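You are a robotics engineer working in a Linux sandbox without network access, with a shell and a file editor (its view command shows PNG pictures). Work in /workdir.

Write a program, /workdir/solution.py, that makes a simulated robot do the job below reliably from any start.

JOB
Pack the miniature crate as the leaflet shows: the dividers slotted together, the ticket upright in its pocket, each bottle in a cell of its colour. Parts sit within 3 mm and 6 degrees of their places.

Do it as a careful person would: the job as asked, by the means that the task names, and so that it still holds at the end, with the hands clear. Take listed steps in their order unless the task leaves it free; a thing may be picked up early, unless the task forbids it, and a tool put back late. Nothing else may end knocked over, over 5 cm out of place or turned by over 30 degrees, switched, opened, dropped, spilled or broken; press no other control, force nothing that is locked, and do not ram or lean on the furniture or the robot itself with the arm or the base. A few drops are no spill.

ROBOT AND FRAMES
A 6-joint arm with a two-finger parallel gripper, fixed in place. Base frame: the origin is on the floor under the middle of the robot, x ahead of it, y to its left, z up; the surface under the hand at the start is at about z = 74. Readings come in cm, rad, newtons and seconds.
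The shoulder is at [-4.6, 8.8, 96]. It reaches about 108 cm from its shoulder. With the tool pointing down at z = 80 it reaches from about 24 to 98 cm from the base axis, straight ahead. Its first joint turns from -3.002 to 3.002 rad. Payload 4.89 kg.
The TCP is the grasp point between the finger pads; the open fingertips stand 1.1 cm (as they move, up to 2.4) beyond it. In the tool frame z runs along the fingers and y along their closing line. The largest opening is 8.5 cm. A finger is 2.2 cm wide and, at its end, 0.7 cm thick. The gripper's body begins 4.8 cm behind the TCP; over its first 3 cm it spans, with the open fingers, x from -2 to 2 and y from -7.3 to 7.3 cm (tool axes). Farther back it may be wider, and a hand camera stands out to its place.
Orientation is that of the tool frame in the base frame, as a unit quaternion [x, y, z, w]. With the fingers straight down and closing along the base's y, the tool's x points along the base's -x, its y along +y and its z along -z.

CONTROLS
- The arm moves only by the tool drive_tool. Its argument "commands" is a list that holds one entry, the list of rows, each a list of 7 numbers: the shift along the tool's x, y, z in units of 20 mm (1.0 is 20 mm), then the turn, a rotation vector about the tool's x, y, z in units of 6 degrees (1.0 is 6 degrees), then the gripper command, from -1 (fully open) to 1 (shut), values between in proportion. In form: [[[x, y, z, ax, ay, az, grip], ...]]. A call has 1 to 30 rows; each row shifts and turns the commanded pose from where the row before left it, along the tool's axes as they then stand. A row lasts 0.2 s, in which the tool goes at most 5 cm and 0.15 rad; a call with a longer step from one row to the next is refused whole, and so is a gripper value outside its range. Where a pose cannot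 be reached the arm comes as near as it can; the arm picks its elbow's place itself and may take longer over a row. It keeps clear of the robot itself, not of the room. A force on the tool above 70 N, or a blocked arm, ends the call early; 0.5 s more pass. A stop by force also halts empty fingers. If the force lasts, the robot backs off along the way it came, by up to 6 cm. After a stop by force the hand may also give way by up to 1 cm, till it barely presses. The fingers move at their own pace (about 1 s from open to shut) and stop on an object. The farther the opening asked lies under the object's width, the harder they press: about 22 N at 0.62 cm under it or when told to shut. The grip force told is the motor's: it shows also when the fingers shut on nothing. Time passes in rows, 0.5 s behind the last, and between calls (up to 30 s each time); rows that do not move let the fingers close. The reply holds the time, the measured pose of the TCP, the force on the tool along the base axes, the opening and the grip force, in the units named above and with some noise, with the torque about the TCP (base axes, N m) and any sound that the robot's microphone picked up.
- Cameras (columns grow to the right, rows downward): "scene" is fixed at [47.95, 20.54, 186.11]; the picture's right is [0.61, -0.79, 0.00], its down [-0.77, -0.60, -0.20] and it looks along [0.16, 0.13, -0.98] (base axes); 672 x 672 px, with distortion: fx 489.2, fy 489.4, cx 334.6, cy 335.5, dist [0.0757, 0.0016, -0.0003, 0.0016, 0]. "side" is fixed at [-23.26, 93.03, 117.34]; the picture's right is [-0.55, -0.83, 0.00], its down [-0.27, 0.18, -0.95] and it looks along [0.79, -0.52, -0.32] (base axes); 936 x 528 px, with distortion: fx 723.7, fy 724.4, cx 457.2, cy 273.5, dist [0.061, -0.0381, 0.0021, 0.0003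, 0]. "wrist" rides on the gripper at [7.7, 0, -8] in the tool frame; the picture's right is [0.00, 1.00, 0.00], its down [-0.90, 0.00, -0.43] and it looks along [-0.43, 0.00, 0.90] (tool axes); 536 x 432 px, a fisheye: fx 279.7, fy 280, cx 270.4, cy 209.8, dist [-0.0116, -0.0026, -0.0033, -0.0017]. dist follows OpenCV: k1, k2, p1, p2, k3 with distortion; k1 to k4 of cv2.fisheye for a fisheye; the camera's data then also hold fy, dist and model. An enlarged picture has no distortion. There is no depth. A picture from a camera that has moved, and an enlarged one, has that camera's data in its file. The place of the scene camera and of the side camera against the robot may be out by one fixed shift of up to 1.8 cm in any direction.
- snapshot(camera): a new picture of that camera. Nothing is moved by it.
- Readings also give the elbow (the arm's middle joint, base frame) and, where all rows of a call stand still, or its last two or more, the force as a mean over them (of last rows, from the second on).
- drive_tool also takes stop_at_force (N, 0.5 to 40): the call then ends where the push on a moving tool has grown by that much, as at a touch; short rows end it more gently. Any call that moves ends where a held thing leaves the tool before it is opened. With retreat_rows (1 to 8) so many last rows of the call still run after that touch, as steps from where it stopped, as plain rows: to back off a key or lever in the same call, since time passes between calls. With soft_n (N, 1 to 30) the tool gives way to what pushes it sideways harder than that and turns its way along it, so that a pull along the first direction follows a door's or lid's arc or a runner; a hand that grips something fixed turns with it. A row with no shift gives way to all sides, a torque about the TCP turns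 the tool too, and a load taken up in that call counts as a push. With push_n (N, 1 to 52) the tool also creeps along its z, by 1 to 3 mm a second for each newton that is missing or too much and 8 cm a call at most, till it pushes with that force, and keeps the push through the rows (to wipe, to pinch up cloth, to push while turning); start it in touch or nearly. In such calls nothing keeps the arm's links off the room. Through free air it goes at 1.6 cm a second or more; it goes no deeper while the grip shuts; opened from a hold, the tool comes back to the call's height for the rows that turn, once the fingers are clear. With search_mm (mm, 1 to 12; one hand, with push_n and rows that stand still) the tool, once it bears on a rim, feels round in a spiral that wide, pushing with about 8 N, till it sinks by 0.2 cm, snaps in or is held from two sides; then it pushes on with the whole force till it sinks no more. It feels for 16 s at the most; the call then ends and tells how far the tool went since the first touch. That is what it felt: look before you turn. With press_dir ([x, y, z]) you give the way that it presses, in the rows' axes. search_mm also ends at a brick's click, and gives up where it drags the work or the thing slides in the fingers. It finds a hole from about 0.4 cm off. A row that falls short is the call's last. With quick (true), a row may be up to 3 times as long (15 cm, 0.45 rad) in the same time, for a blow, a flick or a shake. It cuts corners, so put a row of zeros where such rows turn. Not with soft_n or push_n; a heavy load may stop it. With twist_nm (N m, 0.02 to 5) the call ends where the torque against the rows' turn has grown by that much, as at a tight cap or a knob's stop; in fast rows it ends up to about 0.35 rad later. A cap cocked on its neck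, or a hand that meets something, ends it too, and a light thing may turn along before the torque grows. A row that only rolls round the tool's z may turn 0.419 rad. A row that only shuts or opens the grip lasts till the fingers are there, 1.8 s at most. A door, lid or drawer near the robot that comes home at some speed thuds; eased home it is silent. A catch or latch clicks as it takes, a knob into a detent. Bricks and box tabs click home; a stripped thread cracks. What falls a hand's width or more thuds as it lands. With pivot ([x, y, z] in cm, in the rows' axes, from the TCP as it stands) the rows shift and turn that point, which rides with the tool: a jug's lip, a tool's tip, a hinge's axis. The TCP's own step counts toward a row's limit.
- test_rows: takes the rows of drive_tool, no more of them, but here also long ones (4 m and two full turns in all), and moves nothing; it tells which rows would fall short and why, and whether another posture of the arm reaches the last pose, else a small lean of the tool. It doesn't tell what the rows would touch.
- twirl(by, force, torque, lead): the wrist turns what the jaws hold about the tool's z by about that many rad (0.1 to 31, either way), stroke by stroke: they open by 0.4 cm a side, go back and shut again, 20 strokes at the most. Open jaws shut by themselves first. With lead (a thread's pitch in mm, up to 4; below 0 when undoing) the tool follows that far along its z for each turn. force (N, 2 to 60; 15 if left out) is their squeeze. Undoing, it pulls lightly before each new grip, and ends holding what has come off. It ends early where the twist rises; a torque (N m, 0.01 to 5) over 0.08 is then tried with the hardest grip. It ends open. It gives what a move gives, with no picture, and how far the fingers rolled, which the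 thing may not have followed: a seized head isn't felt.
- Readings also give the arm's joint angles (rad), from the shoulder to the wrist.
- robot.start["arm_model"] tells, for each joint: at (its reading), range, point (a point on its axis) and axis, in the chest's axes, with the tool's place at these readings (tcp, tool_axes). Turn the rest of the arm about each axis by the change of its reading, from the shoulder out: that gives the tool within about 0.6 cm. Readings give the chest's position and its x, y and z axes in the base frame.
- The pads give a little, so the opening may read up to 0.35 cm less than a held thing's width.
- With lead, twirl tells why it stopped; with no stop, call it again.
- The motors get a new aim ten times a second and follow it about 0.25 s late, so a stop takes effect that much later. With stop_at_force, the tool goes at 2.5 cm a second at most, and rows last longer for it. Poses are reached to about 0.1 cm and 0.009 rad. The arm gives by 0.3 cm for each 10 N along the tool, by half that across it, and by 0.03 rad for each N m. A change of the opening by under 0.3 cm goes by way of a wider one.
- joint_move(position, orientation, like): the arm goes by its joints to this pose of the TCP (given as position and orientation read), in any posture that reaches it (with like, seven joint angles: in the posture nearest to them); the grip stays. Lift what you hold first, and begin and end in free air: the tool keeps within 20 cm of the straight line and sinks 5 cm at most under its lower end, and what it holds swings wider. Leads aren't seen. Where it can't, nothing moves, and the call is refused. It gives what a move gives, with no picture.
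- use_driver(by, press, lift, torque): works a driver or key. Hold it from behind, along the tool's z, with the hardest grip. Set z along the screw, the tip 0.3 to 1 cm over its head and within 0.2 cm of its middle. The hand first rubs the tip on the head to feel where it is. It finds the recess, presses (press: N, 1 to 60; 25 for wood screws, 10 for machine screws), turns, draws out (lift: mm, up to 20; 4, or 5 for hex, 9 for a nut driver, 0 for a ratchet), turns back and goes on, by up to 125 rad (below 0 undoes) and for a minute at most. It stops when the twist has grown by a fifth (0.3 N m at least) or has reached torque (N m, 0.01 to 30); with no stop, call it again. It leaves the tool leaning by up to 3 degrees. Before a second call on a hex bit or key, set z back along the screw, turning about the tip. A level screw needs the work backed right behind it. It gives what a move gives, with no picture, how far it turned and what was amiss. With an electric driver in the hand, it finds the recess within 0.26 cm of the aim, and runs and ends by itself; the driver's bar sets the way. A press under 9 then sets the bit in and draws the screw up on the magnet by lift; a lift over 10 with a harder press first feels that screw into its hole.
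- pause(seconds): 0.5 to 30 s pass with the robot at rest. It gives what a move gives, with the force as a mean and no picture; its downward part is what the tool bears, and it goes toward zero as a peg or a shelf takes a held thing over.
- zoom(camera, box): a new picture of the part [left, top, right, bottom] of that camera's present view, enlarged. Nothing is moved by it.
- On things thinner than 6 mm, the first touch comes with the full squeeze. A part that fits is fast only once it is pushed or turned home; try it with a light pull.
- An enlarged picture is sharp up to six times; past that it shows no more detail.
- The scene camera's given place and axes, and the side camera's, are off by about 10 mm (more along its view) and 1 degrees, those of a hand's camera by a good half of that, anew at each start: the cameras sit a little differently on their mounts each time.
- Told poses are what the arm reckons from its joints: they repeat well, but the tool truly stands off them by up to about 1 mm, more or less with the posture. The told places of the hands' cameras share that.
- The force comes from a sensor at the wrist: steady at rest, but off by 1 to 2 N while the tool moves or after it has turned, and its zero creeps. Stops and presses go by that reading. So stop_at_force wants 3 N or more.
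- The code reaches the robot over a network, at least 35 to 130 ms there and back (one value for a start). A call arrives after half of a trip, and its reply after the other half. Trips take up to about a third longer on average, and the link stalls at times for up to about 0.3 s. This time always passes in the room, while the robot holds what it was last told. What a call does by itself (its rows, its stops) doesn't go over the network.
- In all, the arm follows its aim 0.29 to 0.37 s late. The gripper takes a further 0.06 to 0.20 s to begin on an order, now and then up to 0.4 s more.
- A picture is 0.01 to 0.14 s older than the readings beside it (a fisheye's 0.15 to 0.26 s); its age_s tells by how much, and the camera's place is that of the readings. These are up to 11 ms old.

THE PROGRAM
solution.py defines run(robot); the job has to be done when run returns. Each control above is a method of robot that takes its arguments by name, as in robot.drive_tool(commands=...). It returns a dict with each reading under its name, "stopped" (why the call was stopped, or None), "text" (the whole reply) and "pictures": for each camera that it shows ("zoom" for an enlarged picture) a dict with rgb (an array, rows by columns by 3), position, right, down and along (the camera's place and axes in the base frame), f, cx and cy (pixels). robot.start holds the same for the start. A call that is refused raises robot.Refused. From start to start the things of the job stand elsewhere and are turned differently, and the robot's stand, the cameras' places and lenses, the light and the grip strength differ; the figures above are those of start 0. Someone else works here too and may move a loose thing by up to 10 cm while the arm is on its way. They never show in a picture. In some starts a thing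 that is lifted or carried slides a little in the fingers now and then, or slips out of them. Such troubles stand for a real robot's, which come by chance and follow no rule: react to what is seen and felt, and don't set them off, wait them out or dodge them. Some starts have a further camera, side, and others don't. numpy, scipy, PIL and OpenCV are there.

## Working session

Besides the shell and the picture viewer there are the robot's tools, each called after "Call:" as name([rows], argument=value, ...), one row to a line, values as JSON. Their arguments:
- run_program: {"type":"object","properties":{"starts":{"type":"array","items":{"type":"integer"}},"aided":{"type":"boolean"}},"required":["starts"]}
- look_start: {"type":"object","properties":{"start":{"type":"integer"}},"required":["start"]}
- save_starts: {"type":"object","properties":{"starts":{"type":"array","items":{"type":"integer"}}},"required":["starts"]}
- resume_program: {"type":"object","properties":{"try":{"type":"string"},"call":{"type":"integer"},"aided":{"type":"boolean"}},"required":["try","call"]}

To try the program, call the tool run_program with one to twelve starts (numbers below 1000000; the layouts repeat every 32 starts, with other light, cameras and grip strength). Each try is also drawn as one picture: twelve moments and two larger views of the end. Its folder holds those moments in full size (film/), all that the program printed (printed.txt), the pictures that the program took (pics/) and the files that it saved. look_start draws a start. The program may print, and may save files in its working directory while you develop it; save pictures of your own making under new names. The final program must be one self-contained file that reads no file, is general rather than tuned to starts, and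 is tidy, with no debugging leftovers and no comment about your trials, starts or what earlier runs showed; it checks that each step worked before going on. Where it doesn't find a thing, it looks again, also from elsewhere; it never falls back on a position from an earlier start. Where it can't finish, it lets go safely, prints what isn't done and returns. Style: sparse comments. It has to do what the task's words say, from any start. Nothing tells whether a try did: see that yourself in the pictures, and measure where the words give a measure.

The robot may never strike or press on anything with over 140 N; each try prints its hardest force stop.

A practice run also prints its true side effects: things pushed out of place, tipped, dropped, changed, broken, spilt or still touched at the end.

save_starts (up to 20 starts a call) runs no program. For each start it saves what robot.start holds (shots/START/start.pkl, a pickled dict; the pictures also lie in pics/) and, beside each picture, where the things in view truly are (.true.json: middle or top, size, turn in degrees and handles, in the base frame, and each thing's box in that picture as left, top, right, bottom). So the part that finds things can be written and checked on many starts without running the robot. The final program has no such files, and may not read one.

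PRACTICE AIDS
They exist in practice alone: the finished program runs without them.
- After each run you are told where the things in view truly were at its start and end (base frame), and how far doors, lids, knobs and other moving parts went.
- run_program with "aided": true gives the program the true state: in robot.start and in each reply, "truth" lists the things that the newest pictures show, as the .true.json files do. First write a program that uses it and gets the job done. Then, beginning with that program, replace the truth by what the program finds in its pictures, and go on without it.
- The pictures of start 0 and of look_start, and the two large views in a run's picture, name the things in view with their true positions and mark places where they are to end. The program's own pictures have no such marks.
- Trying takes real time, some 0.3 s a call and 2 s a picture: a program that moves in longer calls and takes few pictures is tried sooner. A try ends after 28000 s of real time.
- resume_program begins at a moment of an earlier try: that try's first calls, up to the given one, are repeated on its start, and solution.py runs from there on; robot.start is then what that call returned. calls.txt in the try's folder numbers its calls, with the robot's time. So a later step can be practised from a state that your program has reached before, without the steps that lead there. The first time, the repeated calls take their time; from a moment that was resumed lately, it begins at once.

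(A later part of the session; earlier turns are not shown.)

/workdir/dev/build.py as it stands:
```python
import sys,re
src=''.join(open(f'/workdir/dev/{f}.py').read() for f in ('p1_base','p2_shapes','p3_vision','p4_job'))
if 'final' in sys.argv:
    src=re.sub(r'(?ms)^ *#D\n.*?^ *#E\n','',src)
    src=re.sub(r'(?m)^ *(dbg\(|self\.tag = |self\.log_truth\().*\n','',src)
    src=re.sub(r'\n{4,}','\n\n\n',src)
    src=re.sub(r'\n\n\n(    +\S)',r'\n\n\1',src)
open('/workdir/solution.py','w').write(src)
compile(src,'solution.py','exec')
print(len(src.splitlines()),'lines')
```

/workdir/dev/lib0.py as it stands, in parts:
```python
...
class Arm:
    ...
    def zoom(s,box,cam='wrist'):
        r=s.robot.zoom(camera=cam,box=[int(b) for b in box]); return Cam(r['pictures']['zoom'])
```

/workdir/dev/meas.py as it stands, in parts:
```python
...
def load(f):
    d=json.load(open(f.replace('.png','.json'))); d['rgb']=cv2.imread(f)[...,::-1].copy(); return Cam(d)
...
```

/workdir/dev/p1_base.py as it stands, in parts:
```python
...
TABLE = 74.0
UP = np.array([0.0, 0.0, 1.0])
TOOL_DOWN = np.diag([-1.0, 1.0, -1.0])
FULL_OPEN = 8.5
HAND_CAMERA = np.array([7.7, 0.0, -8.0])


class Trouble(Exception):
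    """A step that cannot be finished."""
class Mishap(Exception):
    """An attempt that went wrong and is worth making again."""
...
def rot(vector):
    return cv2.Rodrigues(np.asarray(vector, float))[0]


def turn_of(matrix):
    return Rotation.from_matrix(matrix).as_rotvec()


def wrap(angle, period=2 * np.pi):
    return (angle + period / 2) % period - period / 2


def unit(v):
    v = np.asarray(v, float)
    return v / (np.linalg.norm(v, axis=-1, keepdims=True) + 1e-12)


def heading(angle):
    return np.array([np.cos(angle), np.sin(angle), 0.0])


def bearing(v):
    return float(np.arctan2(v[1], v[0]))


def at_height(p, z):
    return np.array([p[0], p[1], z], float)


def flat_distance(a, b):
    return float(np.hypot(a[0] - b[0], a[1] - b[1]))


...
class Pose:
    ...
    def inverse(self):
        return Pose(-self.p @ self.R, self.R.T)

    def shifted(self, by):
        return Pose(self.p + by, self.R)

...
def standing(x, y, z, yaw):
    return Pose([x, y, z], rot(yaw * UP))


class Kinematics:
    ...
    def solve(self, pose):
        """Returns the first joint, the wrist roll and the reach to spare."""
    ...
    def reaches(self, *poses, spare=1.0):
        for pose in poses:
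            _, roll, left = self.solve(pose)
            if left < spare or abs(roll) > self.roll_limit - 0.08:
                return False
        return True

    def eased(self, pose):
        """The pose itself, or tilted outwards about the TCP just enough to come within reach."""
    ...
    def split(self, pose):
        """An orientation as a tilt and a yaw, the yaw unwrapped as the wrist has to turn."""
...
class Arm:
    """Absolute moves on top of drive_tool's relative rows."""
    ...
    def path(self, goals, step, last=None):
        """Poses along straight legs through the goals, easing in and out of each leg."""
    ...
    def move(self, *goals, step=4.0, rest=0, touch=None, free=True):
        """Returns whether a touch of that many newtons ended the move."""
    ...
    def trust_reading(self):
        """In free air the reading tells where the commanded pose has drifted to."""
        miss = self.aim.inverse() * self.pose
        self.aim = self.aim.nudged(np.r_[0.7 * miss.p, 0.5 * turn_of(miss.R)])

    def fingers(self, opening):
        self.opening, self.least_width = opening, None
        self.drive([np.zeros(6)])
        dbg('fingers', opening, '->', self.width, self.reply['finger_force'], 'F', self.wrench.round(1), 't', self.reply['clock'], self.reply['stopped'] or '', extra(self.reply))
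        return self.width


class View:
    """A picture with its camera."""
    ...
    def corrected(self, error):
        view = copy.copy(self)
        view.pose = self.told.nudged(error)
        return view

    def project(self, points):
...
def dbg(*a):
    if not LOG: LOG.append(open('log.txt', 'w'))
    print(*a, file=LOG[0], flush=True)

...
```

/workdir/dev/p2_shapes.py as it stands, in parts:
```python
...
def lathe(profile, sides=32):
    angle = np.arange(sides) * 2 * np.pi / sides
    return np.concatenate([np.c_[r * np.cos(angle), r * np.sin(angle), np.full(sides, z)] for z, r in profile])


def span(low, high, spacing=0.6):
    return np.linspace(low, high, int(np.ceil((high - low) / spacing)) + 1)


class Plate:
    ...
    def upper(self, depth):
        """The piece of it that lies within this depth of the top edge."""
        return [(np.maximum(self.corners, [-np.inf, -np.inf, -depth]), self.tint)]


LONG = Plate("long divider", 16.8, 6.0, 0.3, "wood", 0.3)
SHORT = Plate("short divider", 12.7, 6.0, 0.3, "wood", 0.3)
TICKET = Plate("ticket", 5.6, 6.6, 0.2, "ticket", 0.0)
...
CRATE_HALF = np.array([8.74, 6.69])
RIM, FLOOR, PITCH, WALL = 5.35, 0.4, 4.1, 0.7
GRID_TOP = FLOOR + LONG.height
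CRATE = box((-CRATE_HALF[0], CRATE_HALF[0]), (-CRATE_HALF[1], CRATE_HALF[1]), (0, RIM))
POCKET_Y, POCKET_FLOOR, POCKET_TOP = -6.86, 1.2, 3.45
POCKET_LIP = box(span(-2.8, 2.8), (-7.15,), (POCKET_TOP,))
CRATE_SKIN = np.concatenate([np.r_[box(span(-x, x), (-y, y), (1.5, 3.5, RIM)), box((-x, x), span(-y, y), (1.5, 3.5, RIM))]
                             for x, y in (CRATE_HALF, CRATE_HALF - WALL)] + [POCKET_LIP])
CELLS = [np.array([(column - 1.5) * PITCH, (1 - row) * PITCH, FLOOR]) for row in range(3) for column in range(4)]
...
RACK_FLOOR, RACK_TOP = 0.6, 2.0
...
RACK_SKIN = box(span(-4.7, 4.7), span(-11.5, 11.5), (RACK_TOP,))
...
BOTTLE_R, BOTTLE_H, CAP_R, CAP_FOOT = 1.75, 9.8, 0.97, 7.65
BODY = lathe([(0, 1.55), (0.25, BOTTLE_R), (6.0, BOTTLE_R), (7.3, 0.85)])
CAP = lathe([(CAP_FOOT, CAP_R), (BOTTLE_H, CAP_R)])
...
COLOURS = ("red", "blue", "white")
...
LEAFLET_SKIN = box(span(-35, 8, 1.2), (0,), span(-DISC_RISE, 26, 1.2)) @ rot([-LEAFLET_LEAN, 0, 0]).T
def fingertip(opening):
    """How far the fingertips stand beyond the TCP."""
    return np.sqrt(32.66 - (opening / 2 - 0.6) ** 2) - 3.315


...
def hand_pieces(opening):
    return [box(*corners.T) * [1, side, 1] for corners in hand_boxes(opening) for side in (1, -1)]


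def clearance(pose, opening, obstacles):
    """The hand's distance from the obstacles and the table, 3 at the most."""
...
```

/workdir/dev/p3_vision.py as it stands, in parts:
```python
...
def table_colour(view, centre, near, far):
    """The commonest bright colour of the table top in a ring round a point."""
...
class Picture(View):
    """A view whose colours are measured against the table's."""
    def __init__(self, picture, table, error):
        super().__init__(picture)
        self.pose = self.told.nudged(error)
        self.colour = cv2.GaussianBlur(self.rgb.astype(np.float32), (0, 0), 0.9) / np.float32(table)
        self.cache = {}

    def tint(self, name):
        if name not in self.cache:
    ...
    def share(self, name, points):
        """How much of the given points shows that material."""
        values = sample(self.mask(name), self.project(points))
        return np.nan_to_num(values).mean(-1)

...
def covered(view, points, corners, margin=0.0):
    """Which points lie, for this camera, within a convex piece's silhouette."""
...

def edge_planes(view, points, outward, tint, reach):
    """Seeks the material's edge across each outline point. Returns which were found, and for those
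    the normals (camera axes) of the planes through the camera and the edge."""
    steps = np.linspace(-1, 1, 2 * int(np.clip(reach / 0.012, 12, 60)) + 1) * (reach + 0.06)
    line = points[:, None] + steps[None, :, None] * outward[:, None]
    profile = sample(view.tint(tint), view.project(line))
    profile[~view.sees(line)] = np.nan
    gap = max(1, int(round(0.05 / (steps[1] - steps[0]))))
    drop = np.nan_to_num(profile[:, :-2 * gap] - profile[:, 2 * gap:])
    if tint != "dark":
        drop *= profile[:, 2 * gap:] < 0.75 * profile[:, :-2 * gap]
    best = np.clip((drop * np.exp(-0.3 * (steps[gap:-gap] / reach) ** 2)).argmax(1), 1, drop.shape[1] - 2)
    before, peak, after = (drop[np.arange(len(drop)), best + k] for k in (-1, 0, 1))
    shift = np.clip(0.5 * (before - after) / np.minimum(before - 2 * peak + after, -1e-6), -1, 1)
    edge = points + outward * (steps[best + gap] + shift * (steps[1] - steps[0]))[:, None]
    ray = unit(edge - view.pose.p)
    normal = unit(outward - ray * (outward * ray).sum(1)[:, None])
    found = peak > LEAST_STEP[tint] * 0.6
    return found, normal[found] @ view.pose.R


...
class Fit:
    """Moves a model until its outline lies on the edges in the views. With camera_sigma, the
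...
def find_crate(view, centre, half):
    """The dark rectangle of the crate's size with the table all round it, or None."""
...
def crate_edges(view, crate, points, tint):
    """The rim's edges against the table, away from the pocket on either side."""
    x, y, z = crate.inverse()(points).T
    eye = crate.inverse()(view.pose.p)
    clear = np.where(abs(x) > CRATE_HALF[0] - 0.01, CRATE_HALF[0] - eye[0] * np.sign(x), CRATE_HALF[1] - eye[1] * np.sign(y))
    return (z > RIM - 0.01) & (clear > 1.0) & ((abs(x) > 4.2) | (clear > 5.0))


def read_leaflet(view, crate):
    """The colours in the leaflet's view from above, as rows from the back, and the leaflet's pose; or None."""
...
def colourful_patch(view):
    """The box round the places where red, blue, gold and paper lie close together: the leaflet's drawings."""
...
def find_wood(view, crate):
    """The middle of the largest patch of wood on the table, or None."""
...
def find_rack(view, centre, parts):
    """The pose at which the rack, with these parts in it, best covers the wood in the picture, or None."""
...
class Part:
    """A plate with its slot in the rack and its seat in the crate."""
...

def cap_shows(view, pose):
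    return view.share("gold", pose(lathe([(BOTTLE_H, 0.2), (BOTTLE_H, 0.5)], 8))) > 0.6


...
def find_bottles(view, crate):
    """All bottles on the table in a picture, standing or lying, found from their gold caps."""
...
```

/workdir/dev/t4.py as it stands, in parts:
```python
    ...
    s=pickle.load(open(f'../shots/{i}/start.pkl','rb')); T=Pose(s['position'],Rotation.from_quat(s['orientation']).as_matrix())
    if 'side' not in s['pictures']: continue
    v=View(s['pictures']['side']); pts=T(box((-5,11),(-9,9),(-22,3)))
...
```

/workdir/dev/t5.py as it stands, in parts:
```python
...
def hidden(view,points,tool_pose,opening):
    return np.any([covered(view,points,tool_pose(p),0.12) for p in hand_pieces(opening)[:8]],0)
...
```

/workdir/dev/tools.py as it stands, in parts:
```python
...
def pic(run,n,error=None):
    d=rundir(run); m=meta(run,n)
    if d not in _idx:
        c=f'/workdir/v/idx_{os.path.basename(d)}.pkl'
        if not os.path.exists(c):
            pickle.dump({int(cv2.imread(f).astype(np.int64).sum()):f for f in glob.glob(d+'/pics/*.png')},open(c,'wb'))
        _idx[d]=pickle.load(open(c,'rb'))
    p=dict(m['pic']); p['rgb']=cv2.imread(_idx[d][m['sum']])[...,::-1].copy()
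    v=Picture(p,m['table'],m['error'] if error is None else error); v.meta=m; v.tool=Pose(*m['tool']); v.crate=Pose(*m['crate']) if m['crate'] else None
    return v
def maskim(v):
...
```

```bash
cd /workdir/dev; cat > p4_job.py <<'E'


# Looking about, and moving among what has been seen

class Bench:
    def __init__(self, robot):
        self.robot = robot
        self.arm = Arm(robot)
        self.kin = self.arm.kin
        self.lenses = {name: View(robot.start["pictures"][name]) for name in ("scene", "wrist")}
        self.mount = self.arm.pose.inverse() * self.lenses["wrist"].told
        self.error = {name: np.zeros(6) for name in self.lenses}
        self.table = {}
        self.crate = self.rack = self.leaflet = None
        self.parts = [Part(LONG, 4, 0, PITCH / 2), Part(LONG, 5, 0, -PITCH / 2), Part(SHORT, 3, 0, 0, np.pi / 2),
                      Part(SHORT, 2, PITCH, 0, np.pi / 2), Part(SHORT, 1, -PITCH, 0, np.pi / 2), Part(TICKET, 0, 0, POCKET_Y)]
        self.bottles = []
        self.packed = {}
        self.load = self.held = None

    def camera(self, name):
        view = self.lenses[name]
        if name == "wrist":
            view.told = self.arm.pose * self.mount
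        return view.corrected(self.error[name])

    def look(self, name="wrist", points=None, box=None):
        """A picture, enlarged to the given points or box if there are any."""
        if points is not None:
            pixels = self.camera(name).project(points)
            box = np.r_[pixels.min(0) - 6, pixels.max(0) + 6]
        if box is None:
            picture = self.robot.snapshot(camera=name)["pictures"][name]
        else:
            size = np.array(self.lenses[name].rgb.shape[1::-1])
            half = np.maximum((np.array(box[2:]) - box[:2]) / 2, size[0] / 12)
            middle = np.clip((np.array(box[2:]) + box[:2]) / 2, 20, size - 20)
            box = np.r_[np.maximum(middle - half, 0), np.minimum(middle + half, size)]
            picture = self.robot.zoom(camera=name, box=[int(v) for v in box])["pictures"]["zoom"]
        table = self.table.get(name)
        if table is None and self.crate:
            table = self.table[name] = table_colour(View(picture), self.crate.p, 13, 30)
        if table is None:
            table = table_colour(View(picture), self.arm.pose.p, 0, 45)
        if table is None:
            raise Mishap("the table is not in view")
        #D
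        self.log_picture(name, picture, table)
        #E
        view = Picture(picture, table, self.error[name])
        view.hand = [self.arm.pose(piece) for piece in hand_pieces(self.arm.width)[:8]] if name == "wrist" else []
        return view

    #D
    def log_picture(self, name, picture, table):
        import pickle
        self.count = getattr(self, 'count', 0) + 1
        self.truth = self.robot.last.get('truth')
        pr = lambda p: None if p is None else (p.p, p.R)
        meta = dict(name=name, pic={k: v for k, v in picture.items()}, table=table, error=self.error[name].copy(),
                    tool=(self.arm.pose.p, self.arm.pose.R), width=self.arm.width, truth=self.truth, tag=getattr(self, 'tag', ''),
                    crate=pr(self.crate), rack=pr(self.rack), leaflet=pr(self.leaflet), held=pr(self.held), call=self.robot.calls,
                    parts=[(p.place, pr(p.pose)) for p in self.parts], bottles=[(b.colour, pr(b.pose)) for b in self.bottles], packed={k: b.colour for k, b in self.packed.items()})
        meta['pic']['rgb'] = None
        meta['sum'] = int(picture['rgb'].astype(np.int64).sum())
        pickle.dump(meta, open('meta_%03d.pkl' % self.count, 'wb'))
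        dbg('  pic', self.count, name, meta['tag'], 'call', self.robot.calls)

    def log_truth(self, word, near):
        things = self.truth.get('things') if isinstance(self.truth, dict) else self.truth
        for t in things or []:
            if word in t['name'] and np.linalg.norm(np.array(t['centre']) - near) < 2:
                dbg('    truth', t['name'], t['centre'], 'off', np.round(np.array(t['centre']) - near, 2), 'yaw', t['yaw'], 'tilt', t['tilt'])
    #E

    def obstacles(self, without=None):
        things = [thing for thing in [*self.parts, *self.bottles, *self.packed.values()]
                  if thing.pose and thing is not without and thing is not self.load]
        fixed = [(self.crate, CRATE_SKIN), (self.rack, RACK_SKIN), (self.leaflet, LEAFLET_SKIN)]
        return np.concatenate([np.zeros((0, 3))] + [thing.pose(thing.skin) for thing in things]
                              + [pose(skin) for pose, skin in fixed if pose])

    def aloft(self, pose):
        """The pose, raised till the hand and its load pass over standing bottles."""
        points = [*hand_pieces(self.arm.opening)] + ([self.held(self.load.skin)] if self.load else [])
        for _ in range(2):
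            lowest = self.kin.eased(pose)(np.concatenate(points))[:, 2].min()
            pose = pose.shifted(max(0.0, CARRY_HEIGHT - lowest) * UP)
        return self.kin.eased(pose)

    def travel(self, goal, rest=2):
        """Up, across (round the leaflet if need be) and down to the goal."""
        arm, obstacles = self.arm, self.obstacles()
        start, end = self.aloft(arm.aim), self.aloft(goal)
        if self.load:
            dip = CARRY_HEIGHT - min((pose * self.held)(self.load.skin)[:, 2].min() for pose in arm.path([end], 4.0, start))
            start, end = (self.kin.eased(pose.shifted(max(0.0, dip) * UP)) for pose in (start, end))
        routes = [[end]]
        for back in (6, 14, 24):
            a, b = (pose.shifted(back * unit(at_height(self.kin.foot - pose.p, 0))) for pose in (start, end))
            routes += [[a, end], [b, end], [a, b, end]]
        room = lambda legs: min(clearance(pose, arm.opening, obstacles) for pose in arm.path(legs, 4.0, start))
        legs = next((legs for legs in routes if room(legs) > 0.9), None) or max(routes, key=room)
        dbg('route', routes.index(legs), round(room(legs), 2))
        legs = [start] * int(start.p[2] > arm.aim.p[2] + 0.2) + legs + [self.kin.eased(goal)] * int(end.p[2] > goal.p[2] + 0.2)
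        arm.move(*legs, step=3.0 if self.load else 4.5, rest=rest)

    def view_from(self, eye, yaws, lean=0.0):
        """Brings the hand camera to a point, facing whichever of the yaws takes the least turn of the wrist."""
        poses = [self.kin.eased(Pose(eye - tool(yaw, lean) @ HAND_CAMERA, tool(yaw, lean))) for yaw in np.atleast_1d(yaws)]
        roll = self.kin.solve(self.arm.aim)[1]
        self.arm.opening = FULL_OPEN
        self.travel(min(poses, key=lambda pose: abs(self.kin.solve(pose)[1] - roll) + 9 * (not self.kin.reaches(pose))))

    def lookouts(self):
        """Pictures of the table from both cameras, with the arm in one place after another."""
        yield self.look("scene")
        home = bearing((self.crate or self.arm.pose).p - self.kin.foot)
        for radius, turn in ((42, -0.9), (62, -0.6), (42, -0.2), (66, -0.2), (62, 0.2), (62, 0.55), (42, 0.8)):
            self.view_from(at_height(self.kin.foot + radius * heading(home + turn), TABLE + 40), home + turn)
            yield self.look("scene")
            yield self.look("wrist")

    def locate_crate(self):
        self.tag = 'crate'
        for view in self.lookouts():
            crate = find_crate(view, self.kin.foot + [35, 0, 0], 110)
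            if crate:
                self.crate = crate if crate.R[:, 1] @ crate.p > 0 else crate * standing(0, 0, 0, np.pi)
                if self.calibrate(view):
                    return
                self.crate, self.table, self.error["wrist"] = None, {}, np.zeros(6)
        raise Trouble("the crate was not found")

    def calibrate(self, first):
        """Finds the crate's exact place and how the cameras truly sit, from several views of its rim."""
        rough, flat = self.crate, np.array([3, 3, 0, 0, 0, 0.2])
        self.view_from(rough([0, -3, 32]), rough.yaw + np.pi / 2)
        view = self.look()
        crate = find_crate(view, rough.p, 25)
        if not crate:
            return False
        crate = standing(*crate.p, rough.yaw + wrap(crate.yaw - rough.yaw, np.pi))
        self.crate = Fit([view], [(CRATE, "dark")], crate, flat, (1.5, 0.8, 0.5), crate_edges).pose
        views = []
        for turn, rise, aside in ((0, 27, 0), (0, 18, -7), (0, 18, 7), (1, 18, 0), (-1, 18, 0)):
            yaw = self.crate.yaw + np.pi / 2 * (1 + turn)
            self.view_from(self.crate([aside, 0, RIM + rise]) - heading(yaw) * (CRATE_HALF[1 - abs(turn)] - 2.8), yaw)
            views.append(self.look(points=self.crate(CRATE[1::2] * [1.2, 1.25, 1])))
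            fit = Fit(views, [(CRATE, "dark")], self.crate, flat, (1.5, 0.8, 0.4, 0.2, 0.12), crate_edges,
                      np.array([0.5, 0.5, 1.0, 0.01, 0.01, 0.01]), self.error["wrist"])
            self.crate, self.error["wrist"] = fit.pose, fit.error
            dbg('calib', np.round(self.crate.p, 3), np.degrees(self.crate.yaw), np.round(fit.error, 4).tolist(), fit.support)
        if fit.support < 0.6:
            return False
        self.front = self.crate
        dbg('pocket', views[0].corrected(fit.error).share("table", self.crate(POCKET_LIP)))
        if views[0].corrected(fit.error).share("table", self.crate(POCKET_LIP)) > 0.7:
            self.crate = self.crate * standing(0, 0, 0, np.pi)
        if not first.hand:
            mine = Fit([first], [(CRATE, "dark")], rough, flat, (1.2, 0.8)).pose
            turn = rot(wrap(self.crate.yaw - mine.yaw, np.pi) * UP)
            error = first.told.inverse() * Pose(self.crate.p, turn) * Pose(-mine.p) * first.told
            self.error["scene"] = np.r_[error.p, turn_of(error.R)]
            dbg('scene error', self.error['scene'].round(3))
        return True

    def read_plan(self):
        self.tag = 'leaflet'
        for x, y, z, lean in ((4, 7, 31, 0.15), (14, 5, 30, 0.2), (-8, 5, 30, 0.2), (0, -6, 26, 0.6), (25, -20, 36, 0.6), (-25, -20, 36, 0.6)):
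            self.view_from(self.front([x, y, z]), self.front.yaw + np.pi / 2, lean)
            for name in ("wrist", "scene"):
                for patch in colourful_patch(self.look(name)):
                    reading = read_leaflet(self.look(name, box=patch), self.crate)
                    if reading and all(reading[0].count(colour) == 4 for colour in COLOURS):
                        plan, self.leaflet = reading
                        dbg('plan', plan, (self.front.inverse() * self.leaflet).p.round(1), np.degrees(self.leaflet.yaw))
                        return plan
        raise Trouble("the leaflet could not be read")

    def locate_rack(self):
        self.tag = 'rack'
        racked = [part for part in self.parts if part.place == "rack"]
        for view in self.lookouts():
            centre = find_wood(view, self.crate)
            if centre is not None:
                yaw = bearing(centre - self.kin.foot)
                self.view_from(at_height(centre, TABLE + 30) - heading(yaw) * 9, yaw)
                rack = find_rack(self.look(points=at_height(centre, TABLE) + lathe([(0, 18), (7, 18)])), centre, racked)
                if rack:
                    self.rack = rack
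                    for part in racked:
                        part.pose = rack * part.slot
                    return
        raise Trouble("the rack was not found")

    def notice_bottles(self, view):
        """Brings the list of loose bottles up to date with a picture, and returns those that it shows."""
        seen = []
        for found in find_bottles(view, self.crate):
            if self.leaflet and np.linalg.norm(self.leaflet(LEAFLET_SKIN) - found.middle, axis=1).min() < 1.5:
                continue
            known = [bottle for bottle in self.bottles if bottle.colour == found.colour and bottle not in seen
                     and flat_distance(bottle.middle, found.middle) < 3]
            if known:
                known[0].pose = found.pose
            else:
                self.bottles.append(found)
            seen.append(known[0] if known else found)
        for bottle in [bottle for bottle in self.bottles if bottle not in seen]:
            if view.share("table", bottle.pose(lathe([(z, 0.6) for z in (6.5, 8, 9.5)], 6))) > 0.8:
                self.bottles.remove(bottle)
        dbg('bottles seen', len(seen), 'known', len(self.bottles), 'packed', len(self.packed))
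        return seen

    def survey(self):
        self.tag = 'survey'
        self.notice_bottles(self.look("scene", points=self.front(box((-30, 58), (-26, 36), (0, 10)))))

    def refit_crate(self, view, cover=()):
        keep = lambda view, pose, points, tint: crate_edges(view, pose, points, tint) & ~hidden(view, points, cover)
        fit = Fit([view], [(CRATE, "dark")], self.crate, np.array([0.2, 0.2, 0, 0, 0, 0.02]), (0.4, 0.2, 0.12), keep)
        dbg('crate refit', fit.shift.round(3), round(fit.support, 2), len(fit.marks))
        if fit.support > 0.5:
            self.crate = fit.pose

    def look_into_crate(self):
        self.view_from(self.crate([0, 0, RIM + 20]), self.crate.yaw + np.arange(4) * np.pi / 2, -0.2)
        view = self.look(points=self.crate(CRATE * [1.2, 1.3, 1.8]))
        self.refit_crate(view, [bottle.pose(np.r_[BODY, CAP]) for bottle in self.packed.values()])
        return view


# Handling

class Job(Bench):
    def take(self, thing, grip, opening):
        """From above the thing: straddles it, grips it and checks the grip."""
        arm, grasp = self.arm, thing.pose * grip
        above = self.kin.eased(grasp.shifted(3.6 * UP))
        arm.opening = opening
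        arm.move(above, step=2.5, rest=1)
        blocked = arm.move(grasp, step=0.5, touch=6) and arm.pose.p[2] > grasp.p[2] + 0.3
        if blocked or not thing.widths[0] < arm.fingers(0) < thing.widths[1]:
            arm.fingers(opening)
            arm.move(above, step=1.5)
            raise Mishap(f"the fingers missed the {thing.name}")
        self.load, self.held = thing, arm.pose.inverse() * thing.pose
        arm.least_width = thing.widths[0] / 2

    def bring(self, pose, **options):
        """Moves the held thing to a pose."""
        return self.arm.move(pose * self.held.inverse(), **options)

    def gap(self, seat):
        return (self.arm.pose * self.held).p[2] - seat.p[2]

    def let_go(self, opening):
        self.load.pose = self.arm.pose * self.held
        self.load = self.held = None
        self.arm.fingers(opening)
        self.arm.move(self.kin.eased(self.arm.aim.shifted(4 * UP)), step=1.5, free=False)

    def insist(self, step, *things):
        """Makes attempts at a step until one ends without a mishap."""
        for _ in range(10):
            try:
                return step(*things)
            except Mishap as mishap:
                print(f"Trying again: {mishap}.")
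                dbg('MISHAP', mishap, 'call', self.robot.calls)
                if isinstance(mishap, Slipped):
                    self.lose()
                elif self.load:
                    self.put_aside()
        raise Trouble("too many attempts went wrong")

    def lose(self):
        thing, self.load, self.held = self.load, None, None
        if isinstance(thing, Bottle):
            self.bottles.append(thing)
            self.unsure = True

    def put_aside(self):
        thing = self.load
        if isinstance(thing, Part):
            slot = thing.source
            self.travel(slot.shifted(3 * UP) * self.held.inverse())
            self.bring(slot, step=0.3, touch=5)
            self.let_go(1.6)
        else:
            self.travel(thing.source.shifted(2 * UP) * self.held.inverse())
            self.bring(thing.source, step=0.3, touch=5)
            self.let_go(3.4)
            self.bottles.append(thing)

    # Dividers and ticket

    def plate_grips(self, plate):
        """Grips on the top edge in the plate's frame, the firmest first."""
        depths = (2.1,) if plate is TICKET else (3.0, 2.2, 1.5)
        for lean in np.radians([0, -10, 10, -20, 20, -30, -40, -50]):
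            for depth, flip in itertools.product(depths, (0, np.pi)):
                R = tool(flip, lean)
                tip = depth - 1.1 * abs(np.sin(lean))
                x = -1.55 * R[0, 0] if plate is TICKET else np.sign(R[0, 2]) * tip * abs(np.tan(lean)) * (0.5 if plate is LONG else 1)
                yield abs(lean) + 0.1 * (lean > 0) - 0.15 * depth, Pose(np.array([x, 0, -tip]) - fingertip(0) * R[:, 2], R)

    def plan_plate(self, part):
        """The best grip and seat (a divider fits either way round) that are within reach and clear of all else."""
        obstacles, seat = self.obstacles(part), self.crate * part.seat
        seats = [seat] if part.plate is TICKET else [seat, seat * standing(0, 0, 0, np.pi)]
        roll = self.kin.solve(self.arm.aim)[1]
        options = []
        for (cost, grip), seat, tilt in itertools.product(self.plate_grips(part.plate), seats, (0, 0.07, -0.07, 0.14, -0.14, 0.24, -0.24)):
            tilted = Pose([0, 0, -1], rot([tilt, 0, 0])) * Pose([0, 0, 1]) * grip
            a, b = part.pose * tilted, seat * grip
            if self.kin.reaches(a, a.shifted(1.5 * UP), b, b.shifted(7 * UP)):
                turns = abs(self.kin.solve(a)[1] - self.kin.solve(b)[1]) + 0.5 * abs(self.kin.solve(a)[1] - roll)
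                options.append((cost + 8 * abs(tilt) + 0.03 * turns, grip, tilted, seat))
        for _, grip, tilted, seat in sorted(options, key=lambda option: option[0]):
            if min(clearance(part.pose * tilted, 2.0, obstacles), clearance(seat * grip, 1.2, obstacles)) > 0.12:
                dbg('plan', part.name, grip.p.round(2), 'lean', np.degrees(np.arccos(-grip.R[2, 2])).round(), 'tilt', turn_of(grip.R.T @ tilted.R).round(2), 'clear', clearance(part.pose * tilted, 2.0, obstacles), clearance(seat * grip, 1.2, obstacles))
                return grip, tilted, self.crate.inverse() * seat
        raise Trouble(f"the {part.name} is out of reach")

    def see_in_rack(self, part, grip):
        """Looks at a plate from above and corrects its pose; tells whether it is there."""
        plate = part.plate
        self.arm.opening = 6.0
        self.travel(part.pose * grip)
        self.tag = plate.name + ' hover'
        view = self.look(points=part.pose(plate.corners * [1 + 3.5 / plate.length, 15, 1]))
        showing = plate.upper(plate.height - (RACK_TOP - RACK_FLOOR) * (plate is TICKET))
        fit = Fit([view], showing, part.pose, np.array([1.0, 0.6, 0.03, 0.02, 0, 0.04]), (1.0, 0.8, 0.6, 0.3, 0.15), in_sight)
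        dbg('plate', plate.name, np.round(fit.shift, 3), round(fit.support, 2), np.round(fit.pose.p, 2), np.degrees(fit.pose.yaw))
        self.log_truth(plate.name, fit.pose([0, 0, -plate.height / 2]))
        if fit.support > 0.55:
            part.pose = standing(*fit.pose([0, 0, -plate.height + 1])[:2], fit.pose.p[2], fit.pose.yaw)
        return fit.support > 0.55

    def check_held_plate(self, seat):
        """One picture of the held plate and the crate together, so that the camera's errors cancel."""
        plate = self.load.plate
        pose = self.aloft(seat * self.held.inverse())
        eye = self.crate.inverse()(pose(HAND_CAMERA))[:2]
        self.travel(pose.shifted(self.crate.R[:, :2] @ (np.clip(eye, 3 - CRATE_HALF, CRATE_HALF - 3) - eye)))
        expected = self.arm.pose * self.held
        self.tag = plate.name + ' check'
        view = self.look(points=np.r_[self.crate(CRATE * [1.1, 1.15, 1]), expected(plate.corners * [1.1, 1, 0.5])])
        fit = Fit([view], plate.upper(plate.height), expected, np.array([0.15, 0.05, 0.1, 0.01, 0.003, 0.01]), (0.6, 0.3, 0.15, 0.1), in_sight)
        dbg('held', plate.name, fit.shift.round(3), round(fit.support, 2))
        self.log_truth(plate.name, fit.pose([0, 0, -plate.height / 2]))
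        if fit.support < 0.4:
            raise Mishap(f"the {plate.name} has turned in the fingers")
        self.held = self.arm.pose.inverse() * fit.pose
        self.refit_crate(view, [fit.pose(plate.corners)])

    def feel(self, seat, zero):
        """The force on the held plate in the seat's axes, and its moment about the middle of the lower edge."""
        force, torque = np.split(self.arm.wrench - zero, 2)
        middle = (self.arm.pose * self.held)([0, 0, -self.load.plate.height])
        return force @ seat.R, (torque + np.cross(self.arm.pose.p - middle, force)) @ seat.R[:, 1]

    def feel_way_in(self, seat, mouth, inside):
        """Lowers the plate in small steps, giving way wherever it catches. mouth and inside are heights over
        the seat: of the first edge that it can meet, and where it is guided. Returns the corrected seat."""
        arm, height = self.arm, mouth + 0.8
        self.bring(seat.shifted(height * UP), step=1.0, rest=3)
        zero, offset, catches = arm.wrench, np.zeros(3), 0
        while height > inside:
            height -= 0.14
            self.bring(seat * Pose(offset + height * UP), rest=2, free=False)
            force, moment = self.feel(seat, zero)
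            dbg('   feel', round(height, 2), offset.round(2), force.round(1), round(moment, 1), (seat.inverse() * arm.pose * self.held).p.round(2))
            if force[2] < 1.5:
                if np.linalg.norm(force) < 0.8:
                    arm.trust_reading()
                offset[:2] += 0.025 * np.sign(force[:2]) * np.maximum(abs(force[:2]) - 0.8, 0)
                continue
            catches += 1
            if catches > 9:
                raise Mishap(f"the {self.load.name} does not enter")
            height += 0.3
            self.bring(seat * Pose(offset + height * UP), rest=1, free=False)
            if self.load.plate is TICKET:
                side = np.sign(moment + 1e-3) if catches == 1 else side
                offset[0] = side * 0.13 * ((catches + 1) // 2) * (-1) ** (catches + 1)
            elif abs(force[1]) > 0.4 * force[2] + 0.3:
                offset[1] += 0.1 * np.sign(force[1])
            elif abs(moment) > 2.5 * force[2]:
                offset[0] += 0.1 * np.sign(moment)
            else:
                offset[1] = 0.15 * ((catches + 1) // 2) * (-1) ** catches
            self.bring(seat * Pose(offset + height * UP), rest=1)
        return seat * Pose(offset)

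    def seated(self, part, view):
        seat = self.crate * part.seat
        top_edge = lambda view, pose, points, tint: (pose.inverse()(points)[:, 2] > -0.1) & in_sight(view, pose, points, tint)
        fit = Fit([view], part.plate.upper(0.5), seat, np.array([0.1, 0.15, 0.3, 0, 0.04, 0.01]), (0.4, 0.2, 0.1), top_edge)
        shows = view.share(part.plate.tint, fit.pose(box(span(0.3, part.plate.length - 0.3) - part.plate.length / 2, (0,), (0,))))
        dbg('seated', part.name, fit.shift.round(3), round(fit.support, 2), round(shows, 2))
        self.log_truth(part.name, seat([0, 0, -part.plate.height / 2]))
        return shows > 0.7 and fit.support > 0.3 and abs(fit.shift[2]) < 0.35 and abs(fit.shift[4]) < 0.05

    def fit_plate(self, part):
        plate = part.plate
        grip, tilted, _ = self.plan_plate(part)
        if not self.see_in_rack(part, tilted):
            self.locate_rack()
            if not self.see_in_rack(part, self.plan_plate(part)[1]):
                raise Trouble(f"the {part.name} is not in the rack")
        grip, tilted, seat = self.plan_plate(part)
        if np.linalg.norm(turn_of(self.arm.aim.R.T @ (part.pose * tilted).R)) > 0.6:
            self.travel(self.aloft(part.pose * tilted))
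        self.take(part, tilted, 2.0)
        part.source = part.pose
        self.held = grip.inverse()
        self.arm.move(self.kin.eased(self.arm.aim.shifted(2.0 * UP)), step=0.7, free=False)
        self.check_held_plate(self.crate * seat)
        seat = self.crate * seat
        if plate is TICKET:
            clear_of_rim = seat * Pose([0, -0.3, RIM - POCKET_FLOOR + 1.2])
            self.bring(clear_of_rim.shifted(2 * UP))
            if self.bring(clear_of_rim.shifted(-1.6 * UP), step=0.3, touch=4):
                raise Mishap("the ticket met the rim")
            seat = self.feel_way_in(seat * Pose([0, -0.04, 0]), POCKET_TOP - POCKET_FLOOR, 1.5)
        else:
            self.bring(seat.shifted(8 * UP))
            seat = self.feel_way_in(seat, (RIM if plate is LONG else GRID_TOP - 0.2) - FLOOR, RIM - FLOOR - 0.9)
        self.bring(seat.shifted(-0.1 * UP), step=0.3, touch=6)
        dbg('gap', self.gap(seat))
        self.let_go(1.2)
        self.tag = plate.name + ' placed'
        if not self.seated(part, self.look_into_crate()):
            dbg('NOT SEATED')
            print('NOT SEATED', part.name)
        part.pose, part.place = self.crate * part.seat, "crate"

    # Bottles

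    def cap_grip(self, yaw, lean):
        R = tool(yaw, lean)
        return Pose(np.array([0, 0, BOTTLE_H - 1.1]) - (fingertip(2 * CAP_R) - 1.0) * R[:, 2], R)

    def best_grip(self, foot, leans, opening, obstacles):
        """The cap grip on a bottle standing here that is in reach, has room and needs the least lean and turn."""
        roll, options = self.kin.solve(self.arm.aim)[1], []
        for lean, yaw in itertools.product(leans, self.crate.yaw + np.arange(24) * np.pi / 12):
            grip = self.cap_grip(yaw, lean)
            pose = Pose(foot) * grip
            if self.kin.reaches(pose, pose.shifted(3 * UP)):
                options.append((abs(lean) + 0.15 * (lean > 0) + 0.04 * abs(self.kin.solve(pose)[1] - roll), lean, grip))
        best = (np.inf, None, None)
        for cost, lean, grip in sorted(options, key=lambda option: option[0]):
            if cost < best[0]:
                pose = Pose(foot) * grip
                room = min(clearance(self.kin.eased(pose.shifted(rise * UP)), opening, obstacles) for rise in (0, 5))
                if room > 0.05:
                    best = min(best, (cost + 0.5 * max(0, 1 - room) ** 2, lean, grip), key=lambda option: option[0])
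        return best[1:]

    def choose_bottle(self, colour):
        wanted = lambda: [bottle for bottle in self.bottles if bottle.colour == colour]
        if not wanted():
            self.survey()
        if not wanted():
            for view in self.lookouts():
                self.notice_bottles(view)
                if wanted():
                    break
            else:
                raise Trouble(f"no {colour} bottle was found")
        return min(wanted(), key=lambda bottle: flat_distance(bottle.middle, self.crate.p) + 30 * bottle.failures)

    def pick_bottle(self, bottle):
        leans = np.radians([0, -8, 8, -16, 16, -24, 24, -32, -40, -46, -52])
        for _ in range(3):
            lean, grip = self.best_grip(bottle.pose.p, leans, 3.6, self.obstacles(bottle))
            if not grip:
                raise Mishap(f"no grip on the {bottle.name} is within reach")
            hover = self.aloft(Pose(bottle.pose.p) * grip).shifted(2.5 * UP)
            self.arm.opening = 6.0
            self.travel(hover)
            expected = bottle.pose.p
            self.tag = 'bottle hover'
            view = self.look(points=expected + lathe([(0, 9), (10, 7)]))
            if bottle not in self.notice_bottles(view):
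                if bottle in self.bottles:
                    self.bottles.remove(bottle)
                self.notice_bottles(self.look())
                raise Mishap(f"the {bottle.name} is not where it was")
            if flat_distance(bottle.pose.p, expected) < 2:
                break
        fit = Fit([view], bottle.pieces, bottle.pose, np.array([1, 1, 0, 0, 0, 0]), (0.6, 0.3, 0.15), bottle_edges)
        dbg('fit', round(bottle.score, 2), np.round(fit.shift[:2], 2), round(fit.support, 2), 'moved', (fit.pose.p - expected).round(1), 'lean', np.degrees(lean))
        self.log_truth(bottle.colour, fit.pose([0, 0, 4.9]))
        bottle.pose = Pose(fit.pose.p)
        lean, grip = self.best_grip(bottle.pose.p, leans, 3.6, self.obstacles(bottle))
        if not grip:
            raise Mishap(f"no grip on the {bottle.name} is within reach")
        if np.linalg.norm(turn_of(hover.R.T @ grip.R)) > 0.3:
            self.travel(self.aloft(bottle.pose * grip))
        self.take(bottle, grip, 3.6)
        bottle.source = bottle.pose
        self.bottles.remove(bottle)
        return lean

    def check_held_bottle(self):
        expected = self.arm.pose * self.held
        expected = Pose(expected.p, expected.R @ rot(bearing(expected.R.T @ self.arm.pose.R[:, 1]) * UP))
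        self.tag = 'bottle check'
        view = self.look(points=expected(np.r_[BODY, CAP] * [1.6, 1.6, 1.1]))
        fit = Fit([view], self.load.pieces, expected, np.array([0.05, 0.3, 0.3, 0.04, 0.005, 0]), (0.8, 0.5, 0.3, 0.15), bottle_edges)
        dbg('held', self.load.name, fit.shift.round(3), round(fit.support, 2))
        self.log_truth(self.load.colour, fit.pose([0, 0, 4.9]))
        if fit.support > 0.45:
            self.held = self.held * (self.arm.pose * self.held).inverse() * fit.pose * expected.inverse() * self.arm.pose * self.held

    def fill_cell(self, cell, colour):
        arm = self.arm
        bottle = self.choose_bottle(colour)
        bottle.failures += 1
        lean = self.pick_bottle(bottle)
        foot = self.crate(CELLS[cell])
        _, grip = self.best_grip(foot, [lean], 2.7, self.obstacles())
        if not grip:
            raise Mishap("the hand has no room at the cell")
        seat = standing(*foot, bearing(grip.R[:, 1]) - bearing(self.held.inverse().R[:, 1]))
        self.travel(self.aloft(seat * self.held.inverse()))
        self.check_held_bottle()
        for attempt, offset in enumerate(((0, 0), (0.25, 0), (-0.25, 0), (0, 0.25), (0, -0.25))):
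            aim = seat.shifted(self.crate.R[:, :2] @ offset)
            self.bring(aim.shifted(7.3 * UP), step=1.5, rest=1)
            self.bring(aim.shifted(-0.1 * UP), step=0.45, touch=6)
            dbg('gap', self.gap(seat))
            if self.gap(seat) < 1.2:
                break
        else:
            raise Mishap(f"the {bottle.name} does not enter its cell")
        self.let_go(2.7)
        bottle.pose = Pose(foot)
        self.packed[cell] = bottle
        arm.opening = 6.0
        arm.move(self.kin.eased(arm.aim.shifted(3 * UP)), rest=2)
        self.tag = 'bottle placed'
        view = self.look(points=self.crate(CRATE * [1.1, 1.2, 1.8]))
        self.log_truth(bottle.colour, bottle.middle)
        if not cap_shows(view, bottle.pose):
            print('CAP NOT SEEN', cell)
            dbg('CAP NOT SEEN', cell)

    def run(self):
        self.locate_crate()
        plan = self.read_plan()
        self.locate_rack()
        self.survey()
        for part in self.parts:
            self.insist(self.fit_plate, part)
        for cell, colour in enumerate(plan):
            self.insist(self.fill_cell, cell, colour)
        self.tag = 'final'
        view = self.look_into_crate()
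        print('caps', [int(cap_shows(view, Pose(self.crate(cell)))) for cell in CELLS])


#D
class Counted:
    def __init__(self, robot):
        self.inner, self.calls, self.last = robot, 0, robot.start
        self.start, self.Refused = robot.start, robot.Refused

    def __getattr__(self, name):
        def call(**options):
            self.calls += 1
            self.last = getattr(self.inner, name)(**options)
            return self.last
        return call
#E


def run(robot):
    #D
    robot = Counted(robot)
    #E
    try:
        Job(robot).run()
    except Exception:
        import traceback
        print(traceback.format_exc()[-900:])
E
python3 - <<'E'
s=open('/workdir/dev/p3_vision.py').read()
s=s.replace('''def edge_planes(''','''def hidden(view, points, cover=()):
    """Which points the hand or the given pieces hide."""
    return np.any([np.zeros(len(points), bool)] + [covered(view, points, piece, 0.12) for piece in [*view.hand, *cover]], 0)


def in_sight(view, pose, points, tint):
    return ~hidden(view, points)


def edge_planes(''')
s=s.replace('''def cap_shows(view, pose):''','''def bottle_edges(view, pose, points, tint):
    return ~hidden(view, points, [] if tint == "gold" else [pose(CAP)])


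def cap_shows(view, pose):''')
s=s.replace('''        self.cache = {}
''','''        self.cache = {}
        self.hand = []
''')
open('/workdir/dev/p3_vision.py','w').write(s)
s=open('/workdir/dev/p1_base.py').read()
s=s.replace('''FULL_OPEN = 8.5
''','''FULL_OPEN = 8.5
CARRY_HEIGHT = TABLE + 11.3
''')
open('/workdir/dev/p1_base.py','w').write(s)
s=open('/workdir/dev/p4_job.py').read()
s=s.replace('''            self.held = self.held * (self.arm.pose * self.held).inverse() * fit.pose * expected.inverse() * self.arm.pose * self.held''','''            self.held = self.arm.pose.inverse() * fit.pose * expected.inverse() * self.arm.pose * self.held''')
open('/workdir/dev/p4_job.py','w').write(s)
s=open('/workdir/dev/tools.py').read()
s=s.replace("v.crate=Pose(*m['crate']) if m['crate'] else None","v.crate=Pose(*m['crate']) if m['crate'] else None\n    v.hand=[v.tool(p) for p in hand_pieces(m['width'])[:8]] if m['name']=='wrist' else []")
s=s.replace("_idx={}","_idx={}\ndef dbg(*a): print(*a)")
open('/workdir/dev/tools.py','w').write(s)
E
python3 build.py
```

```text
1396 lines
```

Call:
run_program(starts=[4,6], aided=true)

```text
start 4: the program ran to its end; ended at 271 s after 176 calls; force stops 0; side effects: mc ticket is still touched; picture: runs/010_start4/film.png
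truly, at the start (base frame, cm): long divider middle [24.4, 92.8, 77.6], turned -44.0 degrees; long divider middle [27.2, 95.7, 77.6], turned -44.0 degrees; short divider middle [16.1, 84.2, 77.6], turned -44.0 degrees; short divider middle [18.9, 87.1, 77.6], turned -44.0 degrees; short divider middle [21.6, 90.0, 77.6], turned -44.0 degrees; batch ticket middle [13.4, 81.3, 77.9], turned -44.0 degrees; round red miniature middle [32.9, 56.7, 78.9], turned 124.0 degrees; round blue miniature middle [52.5, 30.4, 78.9], turned -62.0 degrees; round white miniature middle [59.4, 65.2, 78.9], turned 94.0 degrees; round red miniature middle [28.5, 79.8, 78.9], turned -42.0 degrees; round blue miniature middle [37.3, 51.3, 78.9], turned -81.0 degrees; round white miniature middle [68.7, 63.9, 78.9], turned 35.0 degrees; round red miniature middle [69.5, 33.7, 78.9], turned -17.0 degrees; round blue miniature middle [59.2, 39.9, 78.9], turned -75.0 degrees; round white miniature middle [76.5, 51.2, 78.9], turned -91.0 degrees; round red miniature middle [50.7, 52.7, 78.9], turned -175.0 degrees
truly, at the end (base frame, cm): long divider middle [42.1, 67.5, 77.4], turned -45.0 degrees; long divider middle [39.1, 64.6, 77.4], turned -45.0 degrees; short divider middle [20.8, 88.8, 77.6], turned -44.0 degrees; short divider middle [43.5, 63.2, 77.4], turned -135.0 degrees; short divider middle [40.6, 66.1, 77.4], turned 45.0 degrees; batch ticket middle [18.1, 86.1, 77.9], turned -44.0 degrees; round red miniature middle [32.9, 56.7, 78.9], turned 124.0 degrees; round blue miniature middle [52.5, 30.4, 78.9], turned -62.0 degrees; round white miniature middle [59.4, 65.2, 78.9], turned 94.0 degrees; round red miniature middle [28.5, 79.8, 78.9], turned -42.0 degrees; round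 blue miniature middle [37.3, 51.3, 78.9], turned -81.0 degrees; round white miniature middle [68.7, 63.9, 78.9], turned 35.0 degrees; round red miniature middle [69.5, 33.7, 78.9], turned -17.0 degrees; round blue miniature middle [59.2, 39.9, 78.9], turned -75.0 degrees; round white miniature middle [76.5, 51.2, 78.9], turned -91.0 degrees; round red miniature middle [50.7, 52.7, 78.9], turned -175.0 degrees
Trying again: the arm fell short.
Trying again: the arm fell short.
Trying again: the fingers missed the short divider.
Traceback (most recent call last):
  File "solution.py", line 1393, in run
    Job(robot).run()
    ~~~~~~~~~~~~~~^^
  File "solution.py", line 1365, in run
    self.insist(self.fit_plate, part)
    ~~~~~~~~~~~^^^^^^^^^^^^^^^^^^^^^^
  File "solution.py", line 1073, in insist
    return step(*things)
  File "solution.py", line 1218, in fit_plate
    raise Trouble(f"the {part.name} is not in the rack")
<run_path>.Trouble: the short divider is not in the rack

start 6: the program ran to its end; ended at 520 s after 314 calls; force stops 1, the hardest at 70 N; side effects: none; picture: runs/010_start6/film.png
truly, at the start (base frame, cm): long divider middle [38.2, 80.1, 77.6], turned -27.0 degrees; long divider middle [40.0, 83.7, 77.6], turned -27.0 degrees; short divider middle [32.8, 69.4, 77.6], turned -27.0 degrees; short divider middle [34.6, 72.9, 77.6], turned -27.0 degrees; short divider middle [36.4, 76.5, 77.6], turned -27.0 degrees; batch ticket middle [31.1, 65.9, 77.9], turned -27.0 degrees; round red miniature middle [83.7, 45.9, 78.9], turned -117.0 degrees; round blue miniature middle [76.1, 35.0, 78.9], turned -1.0 degrees; round white miniature middle [80.6, 40.0, 78.9], turned -13.0 degrees; round red miniature middle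 [71.6, 54.9, 78.9], turned 11.0 degrees; round blue miniature middle [44.6, 40.2, 78.9], turned -161.0 degrees; round white miniature middle [71.1, 25.3, 78.9], turned -67.0 degrees; round red miniature middle [68.4, 31.2, 78.9], turned -133.0 degrees; round blue miniature middle [67.0, 49.6, 78.9], turned -93.0 degrees; round white miniature middle [53.5, 37.8, 78.9], turned 125.0 degrees; round red miniature middle [46.8, 33.4, 78.9], turned 73.0 degrees
truly, at the end (base frame, cm): long divider middle [54.4, 55.5, 77.4], turned -45.0 degrees; long divider middle [49.9, 54.1, 77.4], turned -45.0 degrees; short divider middle [48.5, 58.4, 78.4], turned 45.0 degrees; short divider middle [53.9, 53.0, 81.2], turned -135.0 degrees; short divider middle [51.3, 55.6, 79.8], turned -135.0 degrees; batch ticket middle [46.4, 50.6, 78.7], turned -44.0 degrees; round red miniature middle [83.7, 45.9, 78.9], turned -117.0 degrees; round blue miniature middle [76.1, 35.0, 78.9], turned -1.0 degrees; round white miniature middle [80.6, 40.0, 78.9], turned -13.0 degrees; round red miniature middle [49.7, 62.9, 79.9], turned 34.0 degrees; round blue miniature middle [44.8, 40.2, 78.9], turned -164.0 degrees; round white miniature middle [71.1, 25.3, 78.9], turned -67.0 degrees; round red miniature middle [68.4, 31.2, 78.9], turned -133.0 degrees; round blue miniature middle [66.3, 49.3, 78.9], turned -121.0 degrees; round white miniature middle [53.5, 37.8, 78.9], turned 125.0 degrees; round red miniature middle [46.8, 33.4, 78.9], turned 73.0 degrees
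Trying again: the arm fell short.
Trying again: stopped in row 7: the force on the tool passed its limit at 70 N (the readings are from after the stop); the commanded pose is now the measured one.
NOT SEATED long divider
NOT SEATED short divider
NOT SEATED short divider
NOT SEATED ticket
Trying again: the blue bottle does not enter its cell.
Trying again: it slipped out of the fingers.
Trying again: the blue bottle does not enter its cell.
e 1393, in run
    Job(robot).run()
    ~~~~~~~~~~~~~~^^
  File "solution.py", line 1367, in run
    self.insist(self.fill_cell, cell, colour)
    ~~~~~~~~~~~^^^^^^^^^^^^^^^^^^^^^^^^^^^^^^
  File "solution.py", line 1073, in insist
    return step(*things)
  File "solution.py", line 1330, in fill_cell
    lean = self.pick_bottle(bottle)
  File "solution.py", line 1294, in pick_bottle
    if bottle not in self.notice_bottles(view):
                     ~~~~~~~~~~~~~~~~~~~^^^^^^
  File "solution.py", line 1005, in notice_bottles
    for found in find_bottles(view, self.crate):
                 ~~~~~~~~~~~~^^^^^^^^^^^^^^^^^^
  File "solution.py", line 802, in find_bottles
    bottle = Bottle(colour, pose, score)
  File "solution.py", line 740, in __init__
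    self.name = colour + " bottle"
                ~~~~~~~^~~~~~~~~~~
TypeError: unsupported operand type(s) for +: 'NoneType' and 'str'
```

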